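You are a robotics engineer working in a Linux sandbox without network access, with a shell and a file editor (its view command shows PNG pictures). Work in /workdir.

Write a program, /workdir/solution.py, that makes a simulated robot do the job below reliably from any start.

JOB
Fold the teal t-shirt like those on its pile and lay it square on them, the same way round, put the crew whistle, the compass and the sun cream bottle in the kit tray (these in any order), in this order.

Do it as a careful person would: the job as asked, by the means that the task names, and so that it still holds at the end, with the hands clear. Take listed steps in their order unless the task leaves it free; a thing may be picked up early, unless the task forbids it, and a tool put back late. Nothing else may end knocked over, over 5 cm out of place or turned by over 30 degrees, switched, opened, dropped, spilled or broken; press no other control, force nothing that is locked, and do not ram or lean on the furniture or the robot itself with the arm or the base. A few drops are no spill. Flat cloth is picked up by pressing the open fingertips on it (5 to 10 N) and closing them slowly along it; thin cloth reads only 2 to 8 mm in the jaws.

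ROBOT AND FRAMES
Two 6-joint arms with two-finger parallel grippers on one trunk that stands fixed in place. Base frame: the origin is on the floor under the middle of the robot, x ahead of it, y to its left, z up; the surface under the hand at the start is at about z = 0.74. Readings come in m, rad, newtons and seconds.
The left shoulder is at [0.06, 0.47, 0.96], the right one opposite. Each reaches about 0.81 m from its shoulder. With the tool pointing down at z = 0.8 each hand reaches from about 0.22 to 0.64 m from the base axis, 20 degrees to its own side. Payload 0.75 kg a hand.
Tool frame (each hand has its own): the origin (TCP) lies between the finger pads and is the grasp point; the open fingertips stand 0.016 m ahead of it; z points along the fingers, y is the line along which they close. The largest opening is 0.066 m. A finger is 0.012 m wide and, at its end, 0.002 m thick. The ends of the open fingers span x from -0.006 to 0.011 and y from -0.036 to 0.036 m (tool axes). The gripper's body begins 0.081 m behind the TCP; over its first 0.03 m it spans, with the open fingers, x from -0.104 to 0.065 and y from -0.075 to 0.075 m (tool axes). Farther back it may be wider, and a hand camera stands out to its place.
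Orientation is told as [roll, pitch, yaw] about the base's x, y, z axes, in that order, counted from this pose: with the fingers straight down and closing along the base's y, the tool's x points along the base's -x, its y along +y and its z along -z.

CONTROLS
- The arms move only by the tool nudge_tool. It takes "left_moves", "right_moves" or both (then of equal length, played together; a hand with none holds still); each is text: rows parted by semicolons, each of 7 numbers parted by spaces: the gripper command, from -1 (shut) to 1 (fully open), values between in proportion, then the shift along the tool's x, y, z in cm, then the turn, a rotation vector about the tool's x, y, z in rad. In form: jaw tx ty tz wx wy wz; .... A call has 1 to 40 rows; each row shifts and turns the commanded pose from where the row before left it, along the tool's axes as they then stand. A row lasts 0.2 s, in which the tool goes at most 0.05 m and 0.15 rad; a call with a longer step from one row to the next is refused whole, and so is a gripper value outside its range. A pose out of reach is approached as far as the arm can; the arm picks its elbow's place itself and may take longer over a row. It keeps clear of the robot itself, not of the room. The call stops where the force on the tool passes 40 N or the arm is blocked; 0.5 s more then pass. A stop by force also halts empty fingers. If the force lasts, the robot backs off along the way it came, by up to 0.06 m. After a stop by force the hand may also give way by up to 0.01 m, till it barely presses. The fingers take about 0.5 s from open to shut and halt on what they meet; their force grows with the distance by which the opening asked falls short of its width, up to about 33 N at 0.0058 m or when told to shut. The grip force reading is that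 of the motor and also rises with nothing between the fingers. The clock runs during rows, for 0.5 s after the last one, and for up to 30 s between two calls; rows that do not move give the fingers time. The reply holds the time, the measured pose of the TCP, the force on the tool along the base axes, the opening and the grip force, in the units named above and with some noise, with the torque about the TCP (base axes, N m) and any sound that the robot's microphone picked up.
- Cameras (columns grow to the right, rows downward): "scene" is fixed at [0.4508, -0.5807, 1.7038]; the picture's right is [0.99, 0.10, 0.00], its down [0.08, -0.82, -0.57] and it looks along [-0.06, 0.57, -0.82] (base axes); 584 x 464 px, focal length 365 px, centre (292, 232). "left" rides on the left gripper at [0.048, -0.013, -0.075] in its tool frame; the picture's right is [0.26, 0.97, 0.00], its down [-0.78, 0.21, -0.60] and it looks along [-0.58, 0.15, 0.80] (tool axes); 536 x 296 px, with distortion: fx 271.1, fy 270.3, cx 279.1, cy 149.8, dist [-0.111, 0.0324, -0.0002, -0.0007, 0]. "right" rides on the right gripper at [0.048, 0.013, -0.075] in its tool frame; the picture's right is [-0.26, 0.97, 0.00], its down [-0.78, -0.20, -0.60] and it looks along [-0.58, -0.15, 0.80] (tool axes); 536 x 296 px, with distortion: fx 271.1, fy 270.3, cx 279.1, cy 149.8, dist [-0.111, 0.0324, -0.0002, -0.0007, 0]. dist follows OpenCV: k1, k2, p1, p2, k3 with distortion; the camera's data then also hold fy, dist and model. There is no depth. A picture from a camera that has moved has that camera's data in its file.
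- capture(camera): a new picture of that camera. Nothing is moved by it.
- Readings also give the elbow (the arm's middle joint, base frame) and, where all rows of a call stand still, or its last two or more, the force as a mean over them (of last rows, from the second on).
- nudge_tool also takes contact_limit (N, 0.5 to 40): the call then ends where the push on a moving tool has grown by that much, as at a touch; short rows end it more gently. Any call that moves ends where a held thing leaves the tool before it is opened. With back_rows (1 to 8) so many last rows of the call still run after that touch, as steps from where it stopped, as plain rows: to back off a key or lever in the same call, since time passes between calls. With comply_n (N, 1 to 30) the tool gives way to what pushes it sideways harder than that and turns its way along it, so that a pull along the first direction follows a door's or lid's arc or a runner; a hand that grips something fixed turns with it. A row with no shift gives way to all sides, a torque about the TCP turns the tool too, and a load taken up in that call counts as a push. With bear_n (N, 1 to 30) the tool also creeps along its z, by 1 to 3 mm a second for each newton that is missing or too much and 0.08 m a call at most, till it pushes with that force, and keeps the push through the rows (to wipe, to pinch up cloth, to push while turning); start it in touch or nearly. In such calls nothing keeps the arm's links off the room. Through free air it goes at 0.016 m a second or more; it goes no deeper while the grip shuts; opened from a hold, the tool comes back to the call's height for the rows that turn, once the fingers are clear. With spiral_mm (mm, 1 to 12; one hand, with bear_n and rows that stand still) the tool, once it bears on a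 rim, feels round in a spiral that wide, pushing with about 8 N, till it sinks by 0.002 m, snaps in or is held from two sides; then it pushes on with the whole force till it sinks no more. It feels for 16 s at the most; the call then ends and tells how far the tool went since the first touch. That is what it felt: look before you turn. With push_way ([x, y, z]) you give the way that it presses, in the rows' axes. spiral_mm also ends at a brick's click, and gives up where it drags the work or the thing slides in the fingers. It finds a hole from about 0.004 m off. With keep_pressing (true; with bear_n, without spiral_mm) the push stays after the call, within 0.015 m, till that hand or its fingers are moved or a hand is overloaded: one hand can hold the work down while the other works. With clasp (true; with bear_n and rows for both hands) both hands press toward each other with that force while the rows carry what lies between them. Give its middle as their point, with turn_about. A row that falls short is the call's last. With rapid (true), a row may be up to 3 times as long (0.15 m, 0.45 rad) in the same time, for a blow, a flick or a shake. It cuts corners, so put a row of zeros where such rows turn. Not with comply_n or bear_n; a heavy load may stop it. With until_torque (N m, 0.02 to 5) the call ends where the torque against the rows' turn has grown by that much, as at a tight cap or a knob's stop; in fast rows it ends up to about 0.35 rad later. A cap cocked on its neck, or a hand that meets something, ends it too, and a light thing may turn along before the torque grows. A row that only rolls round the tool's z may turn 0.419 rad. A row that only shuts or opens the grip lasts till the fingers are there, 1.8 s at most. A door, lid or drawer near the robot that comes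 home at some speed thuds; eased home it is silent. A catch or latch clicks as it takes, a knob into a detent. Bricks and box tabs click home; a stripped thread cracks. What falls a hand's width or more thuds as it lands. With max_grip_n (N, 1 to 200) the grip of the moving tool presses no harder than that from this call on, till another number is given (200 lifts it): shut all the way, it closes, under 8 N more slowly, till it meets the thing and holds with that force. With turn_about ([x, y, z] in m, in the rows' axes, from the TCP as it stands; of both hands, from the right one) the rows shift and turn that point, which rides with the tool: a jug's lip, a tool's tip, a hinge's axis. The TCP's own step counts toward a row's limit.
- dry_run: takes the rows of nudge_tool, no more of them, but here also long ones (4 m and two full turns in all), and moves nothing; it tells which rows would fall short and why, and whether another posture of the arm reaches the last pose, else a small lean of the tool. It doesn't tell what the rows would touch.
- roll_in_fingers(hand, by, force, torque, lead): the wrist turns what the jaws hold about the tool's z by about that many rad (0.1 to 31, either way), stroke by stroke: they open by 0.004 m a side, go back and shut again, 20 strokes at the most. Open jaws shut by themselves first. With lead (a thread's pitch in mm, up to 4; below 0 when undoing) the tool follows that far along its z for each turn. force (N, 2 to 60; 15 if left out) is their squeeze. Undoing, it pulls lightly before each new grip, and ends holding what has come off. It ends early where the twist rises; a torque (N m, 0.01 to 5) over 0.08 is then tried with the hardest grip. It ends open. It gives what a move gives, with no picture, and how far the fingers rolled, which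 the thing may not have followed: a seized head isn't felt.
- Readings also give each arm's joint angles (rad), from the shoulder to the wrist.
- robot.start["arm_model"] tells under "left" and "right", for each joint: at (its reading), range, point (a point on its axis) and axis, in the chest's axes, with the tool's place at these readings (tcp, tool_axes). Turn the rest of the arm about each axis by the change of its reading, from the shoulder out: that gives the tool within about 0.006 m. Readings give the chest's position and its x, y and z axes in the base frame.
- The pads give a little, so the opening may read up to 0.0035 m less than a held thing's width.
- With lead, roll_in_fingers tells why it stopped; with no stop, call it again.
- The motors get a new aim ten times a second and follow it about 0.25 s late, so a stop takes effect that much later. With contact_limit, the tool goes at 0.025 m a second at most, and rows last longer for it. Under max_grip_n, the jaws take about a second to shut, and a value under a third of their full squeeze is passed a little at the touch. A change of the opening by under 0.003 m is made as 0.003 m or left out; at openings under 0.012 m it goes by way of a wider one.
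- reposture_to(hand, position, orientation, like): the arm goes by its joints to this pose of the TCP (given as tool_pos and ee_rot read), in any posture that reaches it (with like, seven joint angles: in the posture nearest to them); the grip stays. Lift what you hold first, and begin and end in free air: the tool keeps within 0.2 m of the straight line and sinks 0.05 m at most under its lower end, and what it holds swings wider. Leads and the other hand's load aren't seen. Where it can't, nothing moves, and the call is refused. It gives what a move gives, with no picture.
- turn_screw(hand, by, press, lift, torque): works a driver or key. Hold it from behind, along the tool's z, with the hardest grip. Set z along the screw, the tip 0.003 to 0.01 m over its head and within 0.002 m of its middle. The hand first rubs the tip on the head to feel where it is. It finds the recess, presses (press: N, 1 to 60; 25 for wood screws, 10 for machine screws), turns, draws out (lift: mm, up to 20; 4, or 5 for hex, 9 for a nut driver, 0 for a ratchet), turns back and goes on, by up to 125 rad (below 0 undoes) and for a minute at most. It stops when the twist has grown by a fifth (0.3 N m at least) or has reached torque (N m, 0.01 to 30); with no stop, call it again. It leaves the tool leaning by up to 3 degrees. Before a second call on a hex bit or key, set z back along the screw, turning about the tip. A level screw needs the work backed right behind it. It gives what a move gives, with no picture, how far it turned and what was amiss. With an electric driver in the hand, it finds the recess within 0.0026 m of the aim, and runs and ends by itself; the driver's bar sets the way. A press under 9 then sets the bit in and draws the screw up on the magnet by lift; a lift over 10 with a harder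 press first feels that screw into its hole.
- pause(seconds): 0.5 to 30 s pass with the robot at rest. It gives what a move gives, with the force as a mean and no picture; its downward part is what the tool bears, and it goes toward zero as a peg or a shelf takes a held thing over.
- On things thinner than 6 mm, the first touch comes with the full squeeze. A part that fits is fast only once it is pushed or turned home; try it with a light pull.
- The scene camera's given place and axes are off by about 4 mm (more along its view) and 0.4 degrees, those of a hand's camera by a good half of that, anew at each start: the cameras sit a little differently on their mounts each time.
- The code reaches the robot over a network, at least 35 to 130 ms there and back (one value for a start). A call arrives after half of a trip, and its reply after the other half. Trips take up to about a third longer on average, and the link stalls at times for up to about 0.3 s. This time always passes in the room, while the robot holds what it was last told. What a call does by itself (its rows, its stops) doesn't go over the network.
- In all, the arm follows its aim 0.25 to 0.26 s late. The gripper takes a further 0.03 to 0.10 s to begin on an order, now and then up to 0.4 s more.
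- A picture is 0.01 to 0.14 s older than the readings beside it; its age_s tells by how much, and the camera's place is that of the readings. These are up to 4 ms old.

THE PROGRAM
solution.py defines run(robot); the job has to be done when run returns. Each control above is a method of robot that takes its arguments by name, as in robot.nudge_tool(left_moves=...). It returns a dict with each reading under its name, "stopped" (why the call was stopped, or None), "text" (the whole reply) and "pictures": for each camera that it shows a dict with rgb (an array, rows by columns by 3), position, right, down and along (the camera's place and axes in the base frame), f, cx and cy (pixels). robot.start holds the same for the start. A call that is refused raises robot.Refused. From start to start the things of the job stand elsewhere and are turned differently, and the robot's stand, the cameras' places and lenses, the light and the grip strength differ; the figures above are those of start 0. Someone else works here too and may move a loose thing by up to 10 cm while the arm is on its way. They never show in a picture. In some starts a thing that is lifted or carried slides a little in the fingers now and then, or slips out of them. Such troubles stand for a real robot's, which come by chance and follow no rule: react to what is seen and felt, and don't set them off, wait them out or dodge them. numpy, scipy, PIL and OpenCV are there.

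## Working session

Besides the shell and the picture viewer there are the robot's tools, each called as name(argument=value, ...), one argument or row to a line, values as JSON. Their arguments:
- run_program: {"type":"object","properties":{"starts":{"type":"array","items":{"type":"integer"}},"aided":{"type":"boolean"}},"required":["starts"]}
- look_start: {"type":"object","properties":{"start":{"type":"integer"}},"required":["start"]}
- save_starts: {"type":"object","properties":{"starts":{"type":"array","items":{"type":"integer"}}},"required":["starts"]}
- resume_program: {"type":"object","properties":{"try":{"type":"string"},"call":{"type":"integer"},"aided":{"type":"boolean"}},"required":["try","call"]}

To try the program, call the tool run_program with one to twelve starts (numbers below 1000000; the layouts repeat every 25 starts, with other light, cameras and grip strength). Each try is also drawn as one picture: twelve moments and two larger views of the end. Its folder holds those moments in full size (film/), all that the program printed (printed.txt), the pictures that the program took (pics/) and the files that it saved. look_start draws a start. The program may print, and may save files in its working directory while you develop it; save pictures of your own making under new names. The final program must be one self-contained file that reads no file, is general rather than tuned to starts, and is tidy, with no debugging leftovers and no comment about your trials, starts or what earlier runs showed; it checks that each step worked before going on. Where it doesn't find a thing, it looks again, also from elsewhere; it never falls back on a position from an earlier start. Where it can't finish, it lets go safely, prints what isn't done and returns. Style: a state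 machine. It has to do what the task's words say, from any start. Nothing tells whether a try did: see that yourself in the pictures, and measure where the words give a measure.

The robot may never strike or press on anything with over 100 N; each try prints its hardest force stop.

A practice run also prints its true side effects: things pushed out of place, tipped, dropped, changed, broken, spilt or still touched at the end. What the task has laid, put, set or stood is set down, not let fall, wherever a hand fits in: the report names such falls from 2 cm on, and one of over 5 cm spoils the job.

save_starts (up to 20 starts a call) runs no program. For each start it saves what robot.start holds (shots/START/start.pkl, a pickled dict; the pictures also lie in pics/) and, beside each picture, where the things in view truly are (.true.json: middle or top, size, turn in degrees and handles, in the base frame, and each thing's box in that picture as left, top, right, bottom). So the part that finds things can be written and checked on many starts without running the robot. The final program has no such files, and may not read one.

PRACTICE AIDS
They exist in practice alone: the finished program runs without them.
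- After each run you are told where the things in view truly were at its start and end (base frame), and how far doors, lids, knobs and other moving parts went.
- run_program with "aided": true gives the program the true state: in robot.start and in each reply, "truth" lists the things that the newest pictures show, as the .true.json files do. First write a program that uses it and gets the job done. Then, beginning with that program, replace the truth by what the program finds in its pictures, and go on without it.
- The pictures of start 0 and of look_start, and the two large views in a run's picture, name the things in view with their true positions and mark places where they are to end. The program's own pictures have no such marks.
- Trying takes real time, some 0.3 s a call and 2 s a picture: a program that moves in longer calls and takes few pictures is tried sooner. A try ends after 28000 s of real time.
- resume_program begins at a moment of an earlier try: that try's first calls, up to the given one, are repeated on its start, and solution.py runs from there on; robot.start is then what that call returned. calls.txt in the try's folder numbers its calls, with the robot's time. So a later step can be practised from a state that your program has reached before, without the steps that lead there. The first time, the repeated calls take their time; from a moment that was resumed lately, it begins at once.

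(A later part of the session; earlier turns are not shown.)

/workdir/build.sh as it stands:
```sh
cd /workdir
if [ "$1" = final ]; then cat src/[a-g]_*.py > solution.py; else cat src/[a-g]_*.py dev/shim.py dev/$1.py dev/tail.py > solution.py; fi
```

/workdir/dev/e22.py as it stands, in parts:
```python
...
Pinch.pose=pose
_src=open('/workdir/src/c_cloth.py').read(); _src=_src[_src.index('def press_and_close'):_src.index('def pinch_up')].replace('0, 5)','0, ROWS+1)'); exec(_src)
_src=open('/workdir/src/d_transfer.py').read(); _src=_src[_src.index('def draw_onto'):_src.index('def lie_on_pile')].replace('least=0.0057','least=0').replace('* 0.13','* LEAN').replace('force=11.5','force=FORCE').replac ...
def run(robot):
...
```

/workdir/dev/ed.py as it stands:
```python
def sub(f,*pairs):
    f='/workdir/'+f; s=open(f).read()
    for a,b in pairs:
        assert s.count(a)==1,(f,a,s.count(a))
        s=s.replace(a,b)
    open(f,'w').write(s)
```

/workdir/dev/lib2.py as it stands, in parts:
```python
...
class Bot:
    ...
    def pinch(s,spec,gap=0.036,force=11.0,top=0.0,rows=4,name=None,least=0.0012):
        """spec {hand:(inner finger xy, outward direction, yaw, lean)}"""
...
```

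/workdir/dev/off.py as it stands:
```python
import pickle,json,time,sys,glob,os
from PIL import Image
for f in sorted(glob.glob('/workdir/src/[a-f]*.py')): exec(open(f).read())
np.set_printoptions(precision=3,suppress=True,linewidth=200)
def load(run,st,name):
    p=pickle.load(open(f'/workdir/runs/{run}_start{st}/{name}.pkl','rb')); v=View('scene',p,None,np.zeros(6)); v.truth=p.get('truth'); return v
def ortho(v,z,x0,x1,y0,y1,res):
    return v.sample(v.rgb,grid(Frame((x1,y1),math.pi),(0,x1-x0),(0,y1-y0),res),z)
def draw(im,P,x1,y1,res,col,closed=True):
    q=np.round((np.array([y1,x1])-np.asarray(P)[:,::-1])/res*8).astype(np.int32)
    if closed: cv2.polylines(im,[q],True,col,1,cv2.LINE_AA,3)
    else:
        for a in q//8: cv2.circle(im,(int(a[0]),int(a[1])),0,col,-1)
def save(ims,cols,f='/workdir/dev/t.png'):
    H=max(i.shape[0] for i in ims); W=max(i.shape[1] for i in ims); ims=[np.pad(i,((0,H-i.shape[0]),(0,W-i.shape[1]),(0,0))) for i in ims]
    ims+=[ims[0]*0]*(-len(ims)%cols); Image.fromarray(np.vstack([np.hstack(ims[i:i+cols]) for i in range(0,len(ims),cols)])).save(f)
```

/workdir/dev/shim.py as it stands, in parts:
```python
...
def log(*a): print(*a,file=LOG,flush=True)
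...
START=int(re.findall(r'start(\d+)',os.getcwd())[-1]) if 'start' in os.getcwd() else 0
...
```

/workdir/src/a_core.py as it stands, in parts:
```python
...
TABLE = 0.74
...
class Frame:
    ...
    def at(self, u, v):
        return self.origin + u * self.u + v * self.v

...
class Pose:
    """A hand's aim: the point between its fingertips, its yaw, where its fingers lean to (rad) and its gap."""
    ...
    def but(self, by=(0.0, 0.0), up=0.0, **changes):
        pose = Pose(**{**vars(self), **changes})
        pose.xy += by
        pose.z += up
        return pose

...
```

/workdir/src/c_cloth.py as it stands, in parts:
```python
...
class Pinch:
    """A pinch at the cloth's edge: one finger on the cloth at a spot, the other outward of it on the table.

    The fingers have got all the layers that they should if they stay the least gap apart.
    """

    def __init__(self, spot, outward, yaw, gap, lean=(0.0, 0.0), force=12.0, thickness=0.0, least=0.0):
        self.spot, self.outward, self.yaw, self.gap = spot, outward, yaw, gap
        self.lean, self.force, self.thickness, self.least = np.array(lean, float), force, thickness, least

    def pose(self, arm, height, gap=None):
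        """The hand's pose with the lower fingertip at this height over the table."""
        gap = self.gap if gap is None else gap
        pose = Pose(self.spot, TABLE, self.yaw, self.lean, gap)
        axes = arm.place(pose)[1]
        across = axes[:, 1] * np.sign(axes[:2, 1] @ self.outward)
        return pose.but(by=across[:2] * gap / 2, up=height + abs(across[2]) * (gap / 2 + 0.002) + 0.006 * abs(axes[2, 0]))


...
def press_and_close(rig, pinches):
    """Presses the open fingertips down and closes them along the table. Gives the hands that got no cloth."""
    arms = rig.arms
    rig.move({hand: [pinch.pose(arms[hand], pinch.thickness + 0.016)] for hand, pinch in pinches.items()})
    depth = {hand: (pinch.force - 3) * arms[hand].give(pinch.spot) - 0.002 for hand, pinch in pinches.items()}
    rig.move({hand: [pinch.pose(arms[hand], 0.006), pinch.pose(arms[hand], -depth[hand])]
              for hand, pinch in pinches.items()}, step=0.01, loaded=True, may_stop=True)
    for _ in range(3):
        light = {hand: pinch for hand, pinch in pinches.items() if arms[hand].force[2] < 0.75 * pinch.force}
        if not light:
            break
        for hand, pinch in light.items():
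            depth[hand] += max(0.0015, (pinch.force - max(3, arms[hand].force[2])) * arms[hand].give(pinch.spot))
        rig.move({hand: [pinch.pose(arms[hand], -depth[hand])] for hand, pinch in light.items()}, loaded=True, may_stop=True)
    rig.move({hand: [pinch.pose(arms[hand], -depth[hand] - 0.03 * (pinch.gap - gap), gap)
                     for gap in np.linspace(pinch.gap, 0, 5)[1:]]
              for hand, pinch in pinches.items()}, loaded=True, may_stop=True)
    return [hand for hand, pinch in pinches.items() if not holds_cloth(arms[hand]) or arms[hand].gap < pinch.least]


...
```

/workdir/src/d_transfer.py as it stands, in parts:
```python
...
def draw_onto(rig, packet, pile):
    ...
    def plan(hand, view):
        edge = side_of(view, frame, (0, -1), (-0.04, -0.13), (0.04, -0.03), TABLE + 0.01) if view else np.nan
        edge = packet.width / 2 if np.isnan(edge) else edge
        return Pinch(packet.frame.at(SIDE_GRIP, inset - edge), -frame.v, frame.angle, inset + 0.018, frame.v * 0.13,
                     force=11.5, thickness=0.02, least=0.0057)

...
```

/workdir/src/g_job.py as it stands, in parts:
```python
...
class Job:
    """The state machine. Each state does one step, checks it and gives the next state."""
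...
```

```bash
cd /workdir && python - <<'E'
import sys; sys.path.insert(0,'dev')
from ed import sub
sub('src/c_cloth.py',
("""    The fingers have got all the layers that they should if they stay the least gap apart.
""","""    As they close, the fingers lean inward by the scoop, which keeps the outer one on the table beside thick cloth.
    They have got all the layers that they should if they stay the least gap apart.
"""),
("thickness=0.0, least=0.0):","thickness=0.0, scoop=0.0, least=0.0):"),
("""        self.lean, self.force, self.thickness, self.least = np.array(lean, float), force, thickness, least
""","""        self.lean, self.force, self.thickness, self.scoop, self.least = np.array(lean, float), force, thickness, scoop, least
"""),
("pose = Pose(self.spot, TABLE, self.yaw, self.lean, gap)","pose = Pose(self.spot, TABLE, self.yaw, self.lean - self.outward * self.scoop * (1 - gap / self.gap), gap)"),
("np.linspace(pinch.gap, 0, 5)[1:]","np.linspace(pinch.gap, 0, round(pinch.gap / 0.009) + 1)[1:]"))
sub('src/d_transfer.py',("thickness=0.02, least","thickness=0.02, scoop=0.3, least"))
E
cp dev/full.py dev/faults2.py; cat > dev/full.py <<'E'
TRAYS={701:(0,(0.045,0)),702:(1,(0,-0.05)),713:(3,(0.0,0.08)),716:(3,(-0.04,0.0))}
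_jcarry=Job.carry; COUNT=Counter()
def jcarry(self,via,poses):
    COUNT[self.thing]+=1; t=TRAYS.get(START)
    if t and sum(COUNT.values())-1==t[0]:
        self.tray=self.tray.at(self.tray.frame.origin+t[1]); poses=[p.but(by=t[1]) for p in poses]; log('FAULT tray')
    return _jcarry(self,via,poses)
Job.carry=jcarry
E
bash build.sh full && python dev/fake2.py 3 2>&1 | tail -3
```

```text
  set sun cream bottle [-0.039  0.005] z 0.035
Not done: the t-shirt is not folded square onto its pile
time 271 calls 166
```

run_program(
  starts=[700,701,702,703,704,708,710,713,716,718,722,724],
  aided=true,
)

```text
start 700: the program ran to its end; ended at 291 s after 157 calls; force stops 0; side effects: none; picture: runs/046_start700/film.png
truly, at the start (base frame, m): teal t-shirt middle [0.461, 0.05, 0.742], its own corners (two of the hem, then the upper outer ends) [[0.23, -0.117, 0.742], [0.23, 0.216, 0.742], [0.576, 0.302, 0.743], [0.576, -0.202, 0.743]], the middle of its top edge [0.664, 0.05, 0.742], 100% lying open; crew whistle middle [0.37, 0.589, 0.75], turned -113.0 degrees; kit tray top [0.375, 0.354, 0.744], turned -97.0 degrees; compass middle [0.272, 0.612, 0.749], turned 41.0 degrees; sun cream bottle middle [0.575, -0.423, 0.783], turned 8.0 degrees; kit tray middle [0.375, 0.354, 0.757], turned -97.0 degrees; folded teal t-shirt middle [0.389, -0.347, 0.771], turned -77.0 degrees
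truly, at the end (base frame, m): teal t-shirt middle [0.385, -0.357, 0.795], its own corners (two of the hem, then the upper outer ends) [[0.452, -0.319, 0.793], [0.464, -0.364, 0.79], [0.43, -0.343, 0.792], [0.43, -0.393, 0.795]], the middle of its top edge [0.482, -0.312, 0.783], 27% lying open; crew whistle middle [0.398, 0.315, 0.754], turned 173.0 degrees; kit tray top [0.375, 0.356, 0.744], turned -96.0 degrees; compass middle [0.4, 0.383, 0.753], turned 126.0 degrees; sun cream bottle middle [0.34, 0.357, 0.787], turned -6.0 degrees; folded teal t-shirt middle [0.389, -0.348, 0.771], turned -76.0 degrees; kit tray middle [0.375, 0.356, 0.757], turned -96.0 degrees; folded teal t-shirt middle [0.388, -0.338, 0.75], turned -79.0 degrees
The job is done.

start 701: the program ran to its end; ended at 326 s after 182 calls; force stops 0; side effects: none; picture: runs/046_start701/film.png
truly, at the start (base frame, m): teal t-shirt middle [0.461, 0.05, 0.742], its own corners (two of the hem, then the upper outer ends) [[0.23, -0.117, 0.742], [0.23, 0.216, 0.742], [0.576, 0.302, 0.743], [0.576, -0.202, 0.743]], the middle of its top edge [0.664, 0.05, 0.742], 100% lying open; crew whistle middle [0.236, 0.548, 0.75], turned -21.0 degrees; compass middle [0.388, 0.487, 0.749], turned 152.0 degrees; sun cream bottle middle [0.611, -0.25, 0.783], turned -87.0 degrees; kit tray middle [0.318, 0.34, 0.757], turned -88.0 degrees; folded teal t-shirt middle [0.338, -0.302, 0.771], turned -91.0 degrees; folded teal t-shirt middle [0.336, -0.3, 0.75], turned -94.0 degrees
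truly, at the end (base frame, m): teal t-shirt middle [0.326, -0.305, 0.795], its own corners (two of the hem, then the upper outer ends) [[0.407, -0.276, 0.791], [0.393, -0.323, 0.79], [0.355, -0.291, 0.791], [0.357, -0.352, 0.796]], the middle of its top edge [0.439, -0.318, 0.783], 27% lying open; crew whistle middle [0.342, 0.305, 0.754], turned 2.0 degrees; kit tray top [0.319, 0.34, 0.744], turned -88.0 degrees; compass middle [0.337, 0.371, 0.753], turned -1.0 degrees; sun cream bottle middle [0.281, 0.342, 0.787], turned 6.0 degrees; kit tray middle [0.319, 0.34, 0.757], turned -88.0 degrees; folded teal t-shirt middle [0.338, -0.302, 0.771], turned -91.0 degrees; folded teal t-shirt middle [0.336, -0.3, 0.75], turned -94.0 degrees
put_in_tray: the compass met something on its way down
The job is done.

start 702: the program ran to its end; ended at 299 s after 164 calls; force stops 0; side effects: none; picture: runs/046_start702/film.png
truly, at the start (base frame, m): teal t-shirt middle [0.461, 0.05, 0.742], its own corners (two of the hem, then the upper outer ends) [[0.229, -0.117, 0.742], [0.23, 0.216, 0.742], [0.576, 0.302, 0.743], [0.576, -0.203, 0.743]], the middle of its top edge [0.664, 0.05, 0.742], 100% lying open; crew whistle middle [0.455, 0.477, 0.75], turned 179.0 degrees; kit tray top [0.309, 0.404, 0.744], turned -83.0 degrees; compass middle [0.462, 0.535, 0.749], turned -172.0 degrees; sun cream bottle middle [0.626, -0.336, 0.783], turned 150.0 degrees; kit tray middle [0.309, 0.404, 0.757], turned -83.0 degrees; folded teal t-shirt middle [0.367, -0.329, 0.771], turned -104.0 degrees; folded teal t-shirt middle [0.365, -0.327, 0.75], turned -107.0 degrees
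truly, at the end (base frame, m): teal t-shirt middle [0.351, -0.329, 0.795], its own corners (two of the hem, then the upper outer ends) [[0.428, -0.328, 0.79], [0.414, -0.37, 0.79], [0.382, -0.342, 0.786], [0.36, -0.386, 0.794]], the middle of its top edge [0.455, -0.374, 0.783], 28% lying open; crew whistle middle [0.334, 0.383, 0.754], turned -170.0 degrees; kit tray top [0.307, 0.422, 0.744], turned -82.0 degrees; compass middle [0.325, 0.448, 0.753], turned 150.0 degrees; sun cream bottle middle [0.274, 0.415, 0.787], turned -171.0 degrees; kit tray middle [0.307, 0.422, 0.757], turned -82.0 degrees; folded teal t-shirt middle [0.367, -0.329, 0.771], turned -104.0 degrees; folded teal t-shirt middle [0.365, -0.327, 0.75], turned -107.0 degrees
The job is done.

start 703: the program ran to its end; ended at 290 s after 152 calls; force stops 0; side effects: none; picture: runs/046_start703/film.png
truly, at the start (base frame, m): teal t-shirt middle [0.461, 0.05, 0.742], its own corners (two of the hem, then the upper outer ends) [[0.229, -0.117, 0.742], [0.23, 0.216, 0.742], [0.576, 0.302, 0.743], [0.576, -0.203, 0.743]], the middle of its top edge [0.664, 0.05, 0.742], 100% lying open; crew whistle middle [0.507, 0.326, 0.75], turned 82.0 degrees; kit tray top [0.343, 0.382, 0.744], turned -59.0 degrees; compass middle [0.321, 0.531, 0.749], turned 176.0 degrees; sun cream bottle middle [0.547, -0.288, 0.783], turned -130.0 degrees; kit tray middle [0.343, 0.382, 0.757], turned -59.0 degrees; folded teal t-shirt middle [0.346, -0.318, 0.771], turned -88.0 degrees; folded teal t-shirt middle [0.345, -0.315, 0.75], turned -91.0 degrees
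truly, at the end (base frame, m): teal t-shirt middle [0.335, -0.32, 0.794], its own corners (two of the hem, then the upper outer ends) [[0.415, -0.292, 0.792], [0.415, -0.337, 0.79], [0.37, -0.287, 0.792], [0.357, -0.372, 0.795]], the middle of its top edge [0.449, -0.308, 0.783], 28% lying open; crew whistle middle [0.386, 0.365, 0.754], turned 32.0 degrees; kit tray top [0.343, 0.382, 0.744], turned -59.0 degrees; compass middle [0.345, 0.419, 0.753], turned 116.0 degrees; sun cream bottle middle [0.307, 0.364, 0.787], turned -150.0 degrees; kit tray middle [0.343, 0.382, 0.757], turned -59.0 degrees; folded teal t-shirt middle [0.346, -0.318, 0.771], turned -88.0 degrees; folded teal t-shirt middle [0.345, -0.315, 0.75], turned -91.0 degrees
The job is done.

start 704: the program ran to its end; ended at 291 s after 156 calls; force stops 0; side effects: none; picture: runs/046_start704/film.png
truly, at the start (base frame, m): teal t-shirt middle [0.461, 0.05, 0.742], its own corners (two of the hem, then the upper outer ends) [[0.23, -0.117, 0.742], [0.23, 0.216, 0.742], [0.576, 0.302, 0.743], [0.576, -0.202, 0.743]], the middle of its top edge [0.664, 0.05, 0.742], 100% lying open; crew whistle middle [0.496, 0.569, 0.75], turned -150.0 degrees; kit tray top [0.394, 0.371, 0.744], turned -74.0 degrees; compass middle [0.238, 0.449, 0.749], turned 18.0 degrees; sun cream bottle middle [0.566, -0.258, 0.783], turned 113.0 degrees; kit tray middle [0.394, 0.371, 0.757], turned -74.0 degrees; folded teal t-shirt middle [0.353, -0.288, 0.771], turned -89.0 degrees; folded teal t-shirt middle [0.351, -0.285, 0.75], turned -91.0 degrees
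truly, at the end (base frame, m): teal t-shirt middle [0.341, -0.295, 0.795], its own corners (two of the hem, then the upper outer ends) [[0.413, -0.27, 0.791], [0.41, -0.314, 0.79], [0.381, -0.258, 0.791], [0.38, -0.342, 0.796]], the middle of its top edge [0.457, -0.304, 0.783], 28% lying open; crew whistle middle [0.422, 0.342, 0.754], turned -164.0 degrees; kit tray top [0.394, 0.371, 0.744], turned -74.0 degrees; compass middle [0.407, 0.408, 0.753], turned -80.0 degrees; sun cream bottle middle [0.361, 0.365, 0.787], turned -165.0 degrees; kit tray middle [0.394, 0.371, 0.757], turned -74.0 degrees; folded teal t-shirt middle [0.353, -0.288, 0.771], turned -89.0 degrees; folded teal t-shirt middle [0.351, -0.285, 0.75], turned -91.0 degrees
The job is done.

start 708: the program ran to its end; ended at 282 s after 155 calls; force stops 0; side effects: none; picture: runs/046_start708/film.png
truly, at the start (base frame, m): teal t-shirt middle [0.461, 0.05, 0.742], its own corners (two of the hem, then the upper outer ends) [[0.23, -0.117, 0.742], [0.23, 0.216, 0.742], [0.576, 0.302, 0.743], [0.576, -0.202, 0.743]], the middle of its top edge [0.664, 0.05, 0.742], 100% lying open; crew whistle middle [0.321, 0.481, 0.75], turned -80.0 degrees; kit tray top [0.388, 0.345, 0.744], turned -89.0 degrees; compass middle [0.257, 0.536, 0.749], turned 58.0 degrees; sun cream bottle middle [0.593, -0.311, 0.783], turned 176.0 degrees; kit tray middle [0.388, 0.345, 0.757], turned -89.0 degrees; folded teal t-shirt middle [0.401, -0.34, 0.771], turned -100.0 degrees; folded teal t-shirt middle [0.399, -0.341, 0.75], turned -103.0 degrees
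truly, at the end (base frame, m): teal t-shirt middle [0.385, -0.341, 0.795], its own corners (two of the hem, then the upper outer ends) [[0.464, -0.335, 0.791], [0.448, -0.38, 0.791], [0.412, -0.364, 0.791], [0.409, -0.388, 0.795]], the middle of its top edge [0.5, -0.364, 0.783], 30% lying open; crew whistle middle [0.408, 0.311, 0.754], turned -3.0 degrees; kit tray top [0.387, 0.351, 0.744], turned -88.0 degrees; compass middle [0.403, 0.378, 0.753], turned -33.0 degrees; sun cream bottle middle [0.349, 0.35, 0.787], turned 179.0 degrees; kit tray middle [0.387, 0.351, 0.757], turned -88.0 degrees; folded teal t-shirt middle [0.401, -0.34, 0.771], turned -100.0 degrees; folded teal t-shirt middle [0.399, -0.341, 0.75], turned -103.0 degrees
The job is done.

start 710: the program ran to its end; ended at 278 s after 161 calls; force stops 0; side effects: none; picture: runs/046_start710/film.png
truly, at the start (base frame, m): teal t-shirt middle [0.411, 0.05, 0.742], its own corners (two of the hem, then the upper outer ends) [[0.179, -0.117, 0.742], [0.18, 0.216, 0.742], [0.526, 0.302, 0.743], [0.526, -0.203, 0.743]], the middle of its top edge [0.614, 0.05, 0.742], 100% lying open; crew whistle middle [0.306, 0.505, 0.75], turned -61.0 degrees; kit tray top [0.274, 0.337, 0.744], turned -87.0 degrees; compass middle [0.448, 0.361, 0.749], turned -50.0 degrees; sun cream bottle middle [0.591, -0.23, 0.783], turned 27.0 degrees; kit tray middle [0.274, 0.337, 0.757], turned -87.0 degrees; folded teal t-shirt middle [0.313, -0.321, 0.771], turned -74.0 degrees; folded teal t-shirt middle [0.312, -0.314, 0.75], turned -76.0 degrees
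truly, at the end (base frame, m): teal t-shirt middle [0.309, -0.327, 0.795], its own corners (two of the hem, then the upper outer ends) [[0.388, -0.278, 0.795], [0.395, -0.327, 0.792], [0.349, -0.326, 0.787], [0.326, -0.346, 0.797]], the middle of its top edge [0.411, -0.296, 0.783], 27% lying open; crew whistle middle [0.302, 0.307, 0.754], turned 8.0 degrees; kit tray top [0.275, 0.337, 0.744], turned -87.0 degrees; compass middle [0.29, 0.366, 0.753], turned -141.0 degrees; sun cream bottle middle [0.235, 0.34, 0.787], turned 0.0 degrees; folded teal t-shirt middle [0.313, -0.321, 0.771], turned -74.0 degrees; kit tray middle [0.275, 0.337, 0.757], turned -87.0 degrees; folded teal t-shirt middle [0.312, -0.314, 0.75], turned -76.0 degrees
The job is done.

start 713: the program ran to its end; ended at 314 s after 178 calls; force stops 0; side effects: none; picture: runs/046_start713/film.png
truly, at the start (base frame, m): teal t-shirt middle [0.461, 0.05, 0.742], its own corners (two of the hem, then the upper outer ends) [[0.23, -0.117, 0.742], [0.23, 0.216, 0.742], [0.576, 0.302, 0.743], [0.576, -0.202, 0.743]], the middle of its top edge [0.664, 0.05, 0.742], 100% lying open; crew whistle middle [0.334, 0.594, 0.75], turned 42.0 degrees; kit tray top [0.311, 0.379, 0.744], turned -75.0 degrees; compass middle [0.535, 0.376, 0.749], turned -84.0 degrees; sun cream bottle middle [0.542, -0.271, 0.783], turned 34.0 degrees; kit tray middle [0.311, 0.379, 0.757], turned -75.0 degrees; folded teal t-shirt middle [0.364, -0.298, 0.771], turned -81.0 degrees; folded teal t-shirt middle [0.364, -0.29, 0.75], turned -84.0 degrees
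truly, at the end (base frame, m): teal t-shirt middle [0.355, -0.309, 0.796], its own corners (two of the hem, then the upper outer ends) [[0.427, -0.274, 0.791], [0.427, -0.327, 0.79], [0.399, -0.307, 0.786], [0.374, -0.336, 0.802]], the middle of its top edge [0.466, -0.294, 0.783], 28% lying open; crew whistle middle [0.347, 0.352, 0.754], turned 14.0 degrees; kit tray top [0.311, 0.379, 0.744], turned -75.0 degrees; compass middle [0.327, 0.414, 0.753], turned -158.0 degrees; sun cream bottle middle [0.279, 0.37, 0.787], turned 15.0 degrees; kit tray middle [0.311, 0.379, 0.757], turned -75.0 degrees; folded teal t-shirt middle [0.364, -0.299, 0.771], turned -81.0 degrees; folded teal t-shirt middle [0.364, -0.29, 0.75], turned -84.0 degrees
put_in_tray: the sun cream bottle met something on its way down
The job is done.

start 716: the program ran to its end; ended at 320 s after 177 calls; force stops 0; side effects: none; picture: runs/046_start716/film.png
truly, at the start (base frame, m): teal t-shirt middle [0.461, 0.05, 0.742], its own corners (two of the hem, then the upper outer ends) [[0.229, -0.117, 0.742], [0.23, 0.216, 0.742], [0.576, 0.302, 0.743], [0.576, -0.203, 0.743]], the middle of its top edge [0.664, 0.05, 0.742], 100% lying open; crew whistle middle [0.445, 0.491, 0.75], turned 101.0 degrees; kit tray top [0.326, 0.359, 0.744], turned -89.0 degrees; compass middle [0.356, 0.561, 0.749], turned 14.0 degrees; sun cream bottle middle [0.609, -0.232, 0.783], turned -132.0 degrees; folded teal t-shirt middle [0.424, -0.339, 0.771], turned -75.0 degrees; kit tray middle [0.326, 0.359, 0.757], turned -89.0 degrees; folded teal t-shirt middle [0.422, -0.33, 0.75], turned -78.0 degrees
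truly, at the end (base frame, m): teal t-shirt middle [0.423, -0.344, 0.794], its own corners (two of the hem, then the upper outer ends) [[0.499, -0.306, 0.792], [0.504, -0.355, 0.791], [0.455, -0.309, 0.791], [0.461, -0.382, 0.795]], the middle of its top edge [0.536, -0.318, 0.783], 28% lying open; crew whistle middle [0.345, 0.327, 0.754], turned 180.0 degrees; kit tray top [0.326, 0.359, 0.744], turned -89.0 degrees; compass middle [0.338, 0.391, 0.753], turned -76.0 degrees; sun cream bottle middle [0.287, 0.364, 0.787], turned -179.0 degrees; kit tray middle [0.326, 0.359, 0.757], turned -89.0 degrees; folded teal t-shirt middle [0.424, -0.339, 0.771], turned -75.0 degrees; folded teal t-shirt middle [0.422, -0.33, 0.75], turned -78.0 degrees
put_in_tray: the sun cream bottle met something on its way down
The job is done.

start 718: the program ran to its end; ended at 272 s after 152 calls; force stops 0; side effects: none; picture: runs/046_start718/film.png
truly, at the start (base frame, m): teal t-shirt middle [0.411, 0.0, 0.742], its own corners (two of the hem, then the upper outer ends) [[0.179, -0.167, 0.742], [0.18, 0.166, 0.742], [0.526, 0.252, 0.743], [0.526, -0.253, 0.743]], the middle of its top edge [0.614, 0.0, 0.742], 100% lying open; crew whistle middle [0.587, 0.302, 0.75], turned 105.0 degrees; kit tray top [0.313, 0.385, 0.744], turned -81.0 degrees; compass middle [0.325, 0.589, 0.749], turned 21.0 degrees; sun cream bottle middle [0.534, -0.298, 0.783], turned -43.0 degrees; kit tray middle [0.313, 0.385, 0.757], turned -81.0 degrees; folded teal t-shirt middle [0.305, -0.382, 0.771], turned -89.0 degrees
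truly, at the end (base frame, m): teal t-shirt middle [0.296, -0.377, 0.794], its own corners (two of the hem, then the upper outer ends) [[0.37, -0.347, 0.79], [0.371, -0.391, 0.795], [0.339, -0.364, 0.786], [0.337, -0.42, 0.797]], the middle of its top edge [0.408, -0.382, 0.783], 29% lying open; crew whistle middle [0.34, 0.351, 0.754], turned -173.0 degrees; kit tray top [0.313, 0.385, 0.744], turned -81.0 degrees; compass middle [0.328, 0.412, 0.753], turned -60.0 degrees; sun cream bottle middle [0.284, 0.375, 0.787], turned 11.0 degrees; folded teal t-shirt middle [0.305, -0.387, 0.771], turned -89.0 degrees; kit tray middle [0.313, 0.385, 0.757], turned -81.0 degrees
The job is done.

start 722: the program ran to its end; ended at 277 s after 154 calls; force stops 0; side effects: none; picture: runs/046_start722/film.png
truly, at the start (base frame, m): teal t-shirt middle [0.461, 0.05, 0.742], its own corners (two of the hem, then the upper outer ends) [[0.229, -0.117, 0.742], [0.23, 0.216, 0.742], [0.576, 0.302, 0.743], [0.576, -0.203, 0.743]], the middle of its top edge [0.664, 0.05, 0.742], 100% lying open; crew whistle middle [0.502, 0.585, 0.75], turned -115.0 degrees; kit tray top [0.411, 0.405, 0.744], turned 18.0 degrees; compass middle [0.257, 0.337, 0.749], turned -85.0 degrees; sun cream bottle middle [0.673, -0.413, 0.783], turned -166.0 degrees; kit tray middle [0.411, 0.405, 0.757], turned 18.0 degrees; folded teal t-shirt middle [0.415, -0.336, 0.771], turned -79.0 degrees; folded teal t-shirt middle [0.414, -0.326, 0.75], turned -82.0 degrees
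truly, at the end (base frame, m): teal t-shirt middle [0.407, -0.348, 0.794], its own corners (two of the hem, then the upper outer ends) [[0.489, -0.32, 0.791], [0.495, -0.368, 0.791], [0.436, -0.339, 0.787], [0.424, -0.377, 0.795]], the middle of its top edge [0.522, -0.34, 0.783], 28% lying open; crew whistle middle [0.444, 0.375, 0.754], turned -162.0 degrees; kit tray top [0.411, 0.405, 0.744], turned 18.0 degrees; compass middle [0.421, 0.438, 0.753], turned -155.0 degrees; sun cream bottle middle [0.381, 0.393, 0.787], turned -161.0 degrees; kit tray middle [0.411, 0.405, 0.757], turned 18.0 degrees; folded teal t-shirt middle [0.415, -0.336, 0.771], turned -79.0 degrees; folded teal t-shirt middle [0.414, -0.326, 0.75], turned -82.0 degrees
Not done: the t-shirt is not folded square onto its pile

start 724: the program ran to its end; ended at 280 s after 151 calls; force stops 0; side effects: none; picture: runs/046_start724/film.png
truly, at the start (base frame, m): teal t-shirt middle [0.461, 0.05, 0.742], its own corners (two of the hem, then the upper outer ends) [[0.229, -0.117, 0.742], [0.23, 0.216, 0.742], [0.576, 0.302, 0.743], [0.576, -0.203, 0.743]], the middle of its top edge [0.664, 0.05, 0.742], 100% lying open; crew whistle middle [0.468, 0.525, 0.75], turned 134.0 degrees; kit tray top [0.311, 0.341, 0.744], turned -83.0 degrees; compass middle [0.368, 0.592, 0.749], turned -78.0 degrees; sun cream bottle middle [0.605, -0.25, 0.783], turned -171.0 degrees; kit tray middle [0.311, 0.341, 0.757], turned -83.0 degrees; folded teal t-shirt middle [0.376, -0.319, 0.771], turned -98.0 degrees; folded teal t-shirt middle [0.374, -0.321, 0.75], turned -101.0 degrees
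truly, at the end (base frame, m): teal t-shirt middle [0.365, -0.32, 0.794], its own corners (two of the hem, then the upper outer ends) [[0.441, -0.308, 0.79], [0.429, -0.342, 0.79], [0.415, -0.297, 0.796], [0.382, -0.37, 0.795]], the middle of its top edge [0.478, -0.345, 0.783], 28% lying open; crew whistle middle [0.331, 0.308, 0.754], turned -177.0 degrees; kit tray top [0.311, 0.341, 0.744], turned -83.0 degrees; compass middle [0.322, 0.374, 0.753], turned -158.0 degrees; sun cream bottle middle [0.272, 0.339, 0.787], turned -175.0 degrees; kit tray middle [0.311, 0.341, 0.757], turned -83.0 degrees; folded teal t-shirt middle [0.376, -0.319, 0.771], turned -98.0 degrees; folded teal t-shirt middle [0.374, -0.321, 0.75], turned -101.0 degrees
The job is done.
```

```bash
cd /workdir && ls && python dev/q.py 046 && cat src/d_transfer.py
```

```text
build.sh
dev
pics
runs
shots
solution.py
src
start0
700 l pile+0.24 hem_v +1 -2 -19 hem_u 173 | pre 59 370 +0.20 | top+0.11 neck 99 12 hem 69 -10 C -94 -99 111 -76 95 80 -100 82 z0.824 slab 0 -1
701 l pile-0.02 hem_v +11 +13 +15 hem_u 176 | pre 21 351 +0.02 | top-0.06 neck 101 -14 hem 62 4 C -105 -93 85 -101 99 74 -109 90 z0.829 slab 0 0
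702 l pile-0.24 hem_v +20 +8 +9 hem_u 175 | pre -103 406 -0.04 | top-0.18 neck 96 -22 hem 57 -6 C -115 -70 73 -110 98 63 -103 101 z0.828 slab 0 0
703 l pile+0.03 hem_v -8 -7 -5 hem_u 179 | pre 23 372 +0.06 | top+0.02 neck 103 6 hem 69 1 C -101 -91 96 -92 77 91 -105 94 z0.822 slab 0 0
704 l pile+0.02 hem_v +16 +11 +9 hem_u 175 | pre 1 341 -0.07 | top-0.08 neck 104 -18 hem 58 -5 C -102 -90 81 -106 98 74 -108 90 z0.831 slab 0 0
708 l pile-0.17 hem_v -10 -6 -5 hem_u 173 | pre -111 416 -0.06 | top-0.09 neck 102 -6 hem 57 -8 C -117 -79 83 -107 104 76 -104 102 z0.823 slab 0 0
710 l pile+0.28 hem_v -6 -5 -1 hem_u 187 | pre 119 329 +0.06 | top-0.01 neck 101 -3 hem 81 -4 C -100 -89 94 -89 90 89 -104 86 z0.824 slab 0 0
713 l pile+0.16 hem_v -12 -9 -3 hem_u 170 | pre 34 340 +0.06 | top-0.08 neck 102 -11 hem 62 -11 C -108 -82 96 -103 96 66 -94 91 z0.827 slab 0 -1
716 l pile+0.26 hem_v -9 -8 -6 hem_u 179 | pre 10 375 +0.13 | top-0.08 neck 114 -9 hem 77 -12 C -99 -81 92 -109 107 84 -90 96 z0.822 slab 0 0
718 r pile+0.02 hem_v +13 +11 +12 hem_u 176 | pre 51 376 -0.23 | top-0.05 neck 103 3 hem 66 17 C -103 -81 90 -85 94 101 -109 108 z0.821 slab 0 -5
722 l pile+0.19 hem_v -3 -1 -2 hem_u 181 | pre -2 370 +0.13 | top-0.12 neck 104 -24 hem 74 -23 C -112 -90 81 -116 104 72 -94 91 z0.819 slab 0 0
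724 l pile-0.14 hem_v +8 +11 +9 hem_u 175 | pre -76 385 +0.11 | top-0.11 neck 105 -12 hem 59 2 C -110 -77 87 -103 107 70 -107 99 z0.827 slab 0 0
mean [   2.    1.    1.   -6.  103.   -8. -106.  -85.   89. -100.   98.   78. -102.   94.  825.]
std  [11.  8.  9.  7.  4. 11.  7.  8.  9. 11.  8. 11.  6.  7.  3.]


# ---------------------------------------------------------------- stacking the shirt

PILE_TOP = TABLE + 0.042
PILE_LENGTH, PILE_WIDTH = 0.229, 0.189
PRINT_AT = (0.091, 0.003)              # the middle of the print's white parts on a folded shirt
SAIL_BEARING = -0.62                   # which way its yellow sail lies from there
GRIP_TO_PIVOT = 0.175                  # a packet drawn by its fold turns about a point this far behind the grip
PIVOT_AT = (0.44, 0.025)               # where it has room to turn
OVERSWING = 0.22                       # how much farther it turns than the hand
SWING_DRIFT = 0.025                    # how far it would drift toward the hand's side in each quarter turn
SIDE_GRIP = 0.107                      # how far from the fold the packet's side is pinched
BALANCE = 0.12                         # drawn from this far from the fold, it would follow without turning
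DRAG_STRETCH = 0.022                   # how much the pinched side gives when the packet is drawn by it


class Packet:
    """A folded shirt. Its frame has its origin in the middle of the fold, and u points to the collar."""

    def __init__(self, frame, length=PILE_LENGTH, width=PILE_WIDTH):
        self.frame, self.length, self.width = frame, length, width
        self.middle = frame.moved(u=length / 2)

    def distance(self, xy):
        return np.linalg.norm(np.maximum(0, np.abs(self.middle.local(xy)) - (self.length / 2, self.width / 2)))

    def lies_like(self, other, shift, angle):
        return (np.linalg.norm(self.middle.origin - other.middle.origin) < shift
                and abs(wrap(self.frame.angle - other.frame.angle)) < angle)


def measure_packet(view, guess, z):
    """The folded shirt that lies about at this frame with its edges at this height, or None."""
    frame, fit = fit_outline([view], guess, rectangle(0, 0.4, PILE_WIDTH / 2), (0.07, 0.0), 0.16, z, turn_spread=0.2)
    sides = np.array([side_of(view, frame, (-1, 0), (-0.03, -0.05), (0.03, 0.05), z),
                      side_of(view, frame, (0, 1), (0.02, 0.06), (0.2, 0.13), z),
                      side_of(view, frame, (1, 0), (0.16, -0.025), (0.28, 0.025), z - 0.008) + 0.011,
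                      side_of(view, frame, (0, -1), (0.02, -0.13), (0.2, -0.06), z)])
    sides = np.where(np.isnan(sides), (PILE_LENGTH - 0.008, PILE_WIDTH) * 2 - np.roll(sides, 2), sides)
    if fit.sum() < 0.12 or np.isnan(sides).any():
        return None
    fold, left, collar, right = sides
    return Packet(frame.moved(-fold, (left - right) / 2), fold + collar, left + right)


def lettering_angle(view, frame, z):
    """How far the line of white letters near the fold is turned against a packet's frame; None if it isn't seen."""
    places = grid(frame, (0.025, 0.085), (-0.075, 0.075), 0.0015)
    red = view.sample(view.rgb[..., 0].astype(np.float32), places, z)
    cloth = view.sample(cloth_and_table(view)[0], places, z) > 0
    if cloth.mean() < 0.4:
        return None
    letters = frame.local(places[red > max(1.5 * np.median(red[cloth]), (np.median(red[cloth]) + red.max()) / 2)])

    def sharpness(angle):
        counts = np.histogram(letters @ heading(angle), 120, (-0.005, 0.115))[0]
        return (np.diff(cv2.GaussianBlur(counts[None].astype(float), (0, 0), 1.5)) ** 2).sum()

    return max(np.arange(-0.25, 0.25, 0.005), key=sharpness) if len(letters) > 150 else None


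def packet_by_print(view, near, z):
    """The folded shirt near this place, placed roughly by the print on its front, or None if that isn't seen."""
    places = grid(Frame(near, 0.0), (-0.22, 0.22), (-0.22, 0.22), 0.002)
    cloth = view.sample(cloth_and_table(view)[0], places, z)
    if not cloth.any():
        return None
    rim = max(cv2.findContours(cloth, cv2.RETR_EXTERNAL, cv2.CHAIN_APPROX_SIMPLE)[0], key=cv2.contourArea)
    front = cv2.erode(cv2.fillConvexPoly(np.zeros_like(cloth), cv2.convexHull(rim), 1), square(15)) > 0
    red, _, blue = view.sample(view.rgb.astype(np.float32), places, z).transpose(2, 0, 1)
    ink = front & (red > 2.2 * np.median(red[cloth > 0]))
    white, yellow = places[ink & (blue >= 0.5 * red)], places[ink & (blue < 0.5 * red)]
    if min(len(white), len(yellow)) < 30:
        return None
    bearing = math.atan2(*(yellow.mean(0) - white.mean(0))[::-1])
    return Packet(Frame(white.mean(0), bearing - SAIL_BEARING).moved(*-np.array(PRINT_AT)))


def find_packet(rig, frame):
    """Looks for the folded shirt where it should lie, and then where its print shows it to be and from other sides."""
    guess = Packet(frame)
    rig.make_room('right')
    for yaw in (-1.57, -1.57, -0.7, 0.2, -1.2):
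        view = rig.look_down('right', guess.frame.at(0.11, 0), 1.16, yaw)
        seen = packet_by_print(view, guess.middle.origin, TABLE + 0.025) or guess
        packet = measure_packet(view, guess.frame, TABLE + 0.012)
        if packet and packet.lies_like(guess, 0.06, 0.45) and packet.lies_like(seen, 0.05, 0.35):
            return packet
        guess = seen
    raise Failed('the folded shirt is not to be seen')


def find_pile(rig, guess, beside):
    """Looks for the pile where it was last seen, and then all over the table to the right of a line."""
    outline, z = rectangle(0, PILE_LENGTH - 0.008, PILE_WIDTH / 2), PILE_TOP - 0.008
    spots = [np.array(spot) for spot in ((0.38, -0.33), (0.38, -0.52), (0.56, -0.35), (0.56, -0.55))]
    if guess:
        spots.insert(0, guess.middle.origin)
    rig.make_room('right')
    for _ in range(7):
        spot = spots.pop(0) if len(spots) > 1 else spots[0]
        view = rig.look_down('right', spot, 1.18)
        frame = find_shape(view, outline, z, 0.7, (0.15, -0.8), (0.85, beside))
        pile = frame and measure_packet(view, frame, z)
        if pile and np.linalg.norm(pile.middle.origin - spot) < 0.035:
            middle = pile.middle.moved(angle=(lettering_angle(view, pile.frame, PILE_TOP) or 0.0) - 0.01)
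            return Packet(middle.moved(u=-PILE_LENGTH / 2))
        if frame:
            spots.insert(0, frame.at(PILE_LENGTH / 2, 0))
    raise Failed('the pile is not to be seen')


def swing_path(arm, fold, angle):
    """Frames of the grip as the packet is drawn out and then round, by the arm's side, till its collar points this way."""
    pivot, path = fold.moved(u=0.01 + GRIP_TO_PIVOT), []
    while len(path) < 80 and (rest := abs(wrap(pivot.angle - angle)) - OVERSWING) > 1e-3:
        ahead = pivot.moved(u=-0.015)
        if pivot.origin[0] < PIVOT_AT[0] and pivot.u[0] < -0.5 and arm.radius(ahead.at(-GRIP_TO_PIVOT, 0)) < 0.705:
            aside = wrap(math.atan2(pivot.origin[1] - PIVOT_AT[1], -0.25) - pivot.angle)
            pivot = ahead.moved(angle=np.clip(aside, -0.05, 0.05) * (arm.side > 0))
        else:
            step = min(0.1, rest) * arm.side
            pivot = Frame(pivot.at(-0.001, 0) - (0.0, SWING_DRIFT * step * abs(pivot.u[0])), pivot.angle + step)
        path.append(pivot.moved(u=-GRIP_TO_PIVOT))
    return path


def swing_round(rig, packet, angle):
    """Draws the packet round by its fold till it heads this way. Gives the frame where it should then lie."""
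    hand = rig.nearer_hand(packet.frame.origin - (0.0, 0.015))
    arm, inset = rig.arms[hand], 0.036
    if arm.radius(packet.frame.origin) > 0.66:
        raise Failed("the shirt's fold is out of reach")
    fold = Frame(packet.frame.origin, wrap(packet.frame.angle + arm.side * math.pi / 2) - arm.side * math.pi / 2)
    across = arm.side * math.pi / 2

    def plan(hand, view):
        outward = np.sign(fold.v @ (fold.origin - arm.shoulder[:2])) * np.clip(8 * (arm.radius(fold.origin) - 0.59), 0, 0.7)
        edge = side_of(view, fold, (-1, 0), (-0.03, -0.03), (0.05, 0.03), TABLE + 0.01) if view else 0.0
        return Pinch(fold.at(inset - np.nan_to_num(edge), 0), -fold.u, fold.angle + across, inset + 0.018,
                     fold.u * 0.04 + fold.v * outward, force=14.0, thickness=0.02)

    rig.make_room(hand)
    pinch_up(rig, [hand], plan)
    grips = swing_path(arm, fold, angle)
    path = [arm.goal.but(z=TABLE + 0.028)] + [Pose(grip.origin, TABLE + 0.028, grip.angle + across) for grip in grips]
    onward = -grips[-1].u
    draw(rig, {hand: path + [path[-1].but(z=TABLE + 0.018, by=onward * 0.005, lean=onward * 0.1)]}, 0.025)
    let_go(rig, {hand: onward}, 0.01)
    return Frame(grips[-1].at(-0.03, 0), angle)


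def brush_collar(rig, packet):
    """Strokes the fingertips over the packet toward the neck, which lays down a collar that has curled back."""
    hand = rig.nearer_hand(packet.frame.at(packet.length, 0))
    rig.make_room(hand)
    stroke = [Pose(packet.frame.at(u, 0), TABLE + height, packet.frame.angle, gap=0.036)
              for u, height in ((0.08, 0.14), (0.08, 0.04), (0.16, 0.026), (0.25, 0.016), (0.26, 0.1))]
    rig.move({hand: [rig.arms[hand].goal.but(z=max(0.88, rig.arms[hand].goal.z))] + stroke[:1]})
    rig.move({hand: stroke[1:]}, step=0.02)


def draw_onto(rig, packet, pile):
    """Draws the packet by its right side up over the pile's edge and across it."""
    arm, inset, frame = rig.arms['right'], 0.044, packet.middle

    def plan(hand, view):
        edge = side_of(view, frame, (0, -1), (-0.04, -0.13), (0.04, -0.03), TABLE + 0.01) if view else np.nan
        edge = packet.width / 2 if np.isnan(edge) else edge
        return Pinch(packet.frame.at(SIDE_GRIP, inset - edge), -frame.v, frame.angle, inset + 0.018, frame.v * 0.13,
                     force=11.5, thickness=0.02, scoop=0.3, least=0.0057)

    pinch_up(rig, ['right'], plan)
    grip_u, grip_v = frame.local(arm.tip)
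    end = grip_v - DRAG_STRETCH
    places = [(PILE_WIDTH / 2 + 0.04, 0.075), (PILE_WIDTH / 2 - 0.04, 0.075),
              (end + 0.05, 0.05), (end, 0.022), (end + 0.01, 0.02)]
    twist = np.clip(13 * (grip_u + packet.length / 2 - BALANCE), -0.2, 0.2)
    path = [Pose(pile.middle.at(grip_u - 0.005, v), PILE_TOP + height, pile.frame.angle + twist) for v, height in places]
    draw(rig, {'right': [arm.goal.but(z=TABLE + 0.03)] + path}, 0.02)
    let_go(rig, {'right': -pile.frame.v}, 0.025)


def lie_on_pile(view, pile):
    """How far the cloth reaches beyond the pile's edges, and whether the top shirt's print lies as the pile's did."""
    beyond = np.array([pile.distance(place) for place in cloth_outline(view, PILE_TOP)[1]] + [0.0] * 10)
    top = packet_by_print(view, pile.middle.origin, PILE_TOP + 0.028)
    return np.sort(beyond[beyond < 0.2])[-10], bool(top) and top.lies_like(pile, 0.035, 0.25)
```

```bash
cd /workdir && N=258 python dev/show.py 046 700,701,702,703,704,708,710,713,716,718,722,724 6 check_stack_r0:p:0.15:0.79; cat dev/q.py
```

```text
"""q.py run : the true lie of the shirt by stage (mm, in the frame of the packet's fold->neck or of the pile)"""
exec(open('/workdir/dev/off.py').read())
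def shirt(T): return [t for t in T if t['name']=='teal t-shirt'][0]
def piles(T): return sorted([t for t in T if t['name']=='folded teal t-shirt' and 'centre' in t],key=lambda t:t['centre'][2])
def lie(S):
    C=np.array(S['corners'])[:,:2]; n=np.array(S['neck'][:2]); o=np.argsort(np.linalg.norm(C-n,axis=1)); f=C[o[2:]].mean(0)
    O=np.array(S['own_corners'])[:,:2]; h=O[:2].mean(0); F=Frame(f,math.atan2(*(n-f)[::-1])); return F,F.local(h)*1000,n,h
rows=[]
for run in sys.argv[1].split(','):
  for d in sorted(glob.glob(f'/workdir/runs/{run}_start*'),key=lambda d:int(d.split('start')[-1])):
    st=d.split('start')[-1]; L=open(d+'/log.txt').read()
    import re
    try:
        T=load(run,st,'check_stack_r0').truth; S=shirt(T)
        pics=[re.search(r'pic (\w+)',b).group(1) for b in L.split('STATE check_packet')[1:]]
        T0=[load(run,st,p).truth for p in pics]; P0=[p for p in (piles(load(run,st,os.path.basename(f)[:-4]).truth) for f in sorted(glob.glob(d+'/check_packet_r*.pkl'))) if p][0]
    except Exception as e: print(st,'none'); continue
    P=piles(T) or P0; top=P[-1]; F=Frame(top['centre'][:2],math.radians(top['yaw']+90)); C=F.local(np.array(S['corners']))*1000; C=C[np.argsort(np.arctan2(C[:,1],C[:,0]))]
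    hand=re.search(r'swing_roun|draw +c\d+ \S+ (\w)',L.split('STATE swing')[1]).group(1)
    A,B,D=lie(shirt(T0[0])),lie(shirt(T0[-1])),lie(S); mv=-1000*F.local(np.array(P0[-1]['centre']))
    i=lambda x:' '.join('%d'%round(a) for a in np.ravel(x))
    print(f"{st} {hand} pile{F.angle:+.2f} hem_v {A[1][1]:+.0f} {B[1][1]:+.0f} {D[1][1]:+.0f} hem_u {A[1][0]:.0f} | pre {i(F.local(B[0].origin)*1000+(105,0))} {wrap(B[0].angle-F.angle):+.2f} | top{wrap(D[0].angle-F.angle):+.2f} neck {i(F.local(D[2])*1000)} hem {i(F.local(D[3])*1000)} C {i(C)} z{S['top_z']:.3f} slab {i(mv)}")
    rows.append(np.r_[A[1][1],B[1][1],D[1][1],100*wrap(D[0].angle-F.angle),F.local(D[2])*1000,C.ravel(),1000*S['top_z']])
print('mean',np.mean(rows,0).round()); print('std ',np.std(rows,0).round())
```

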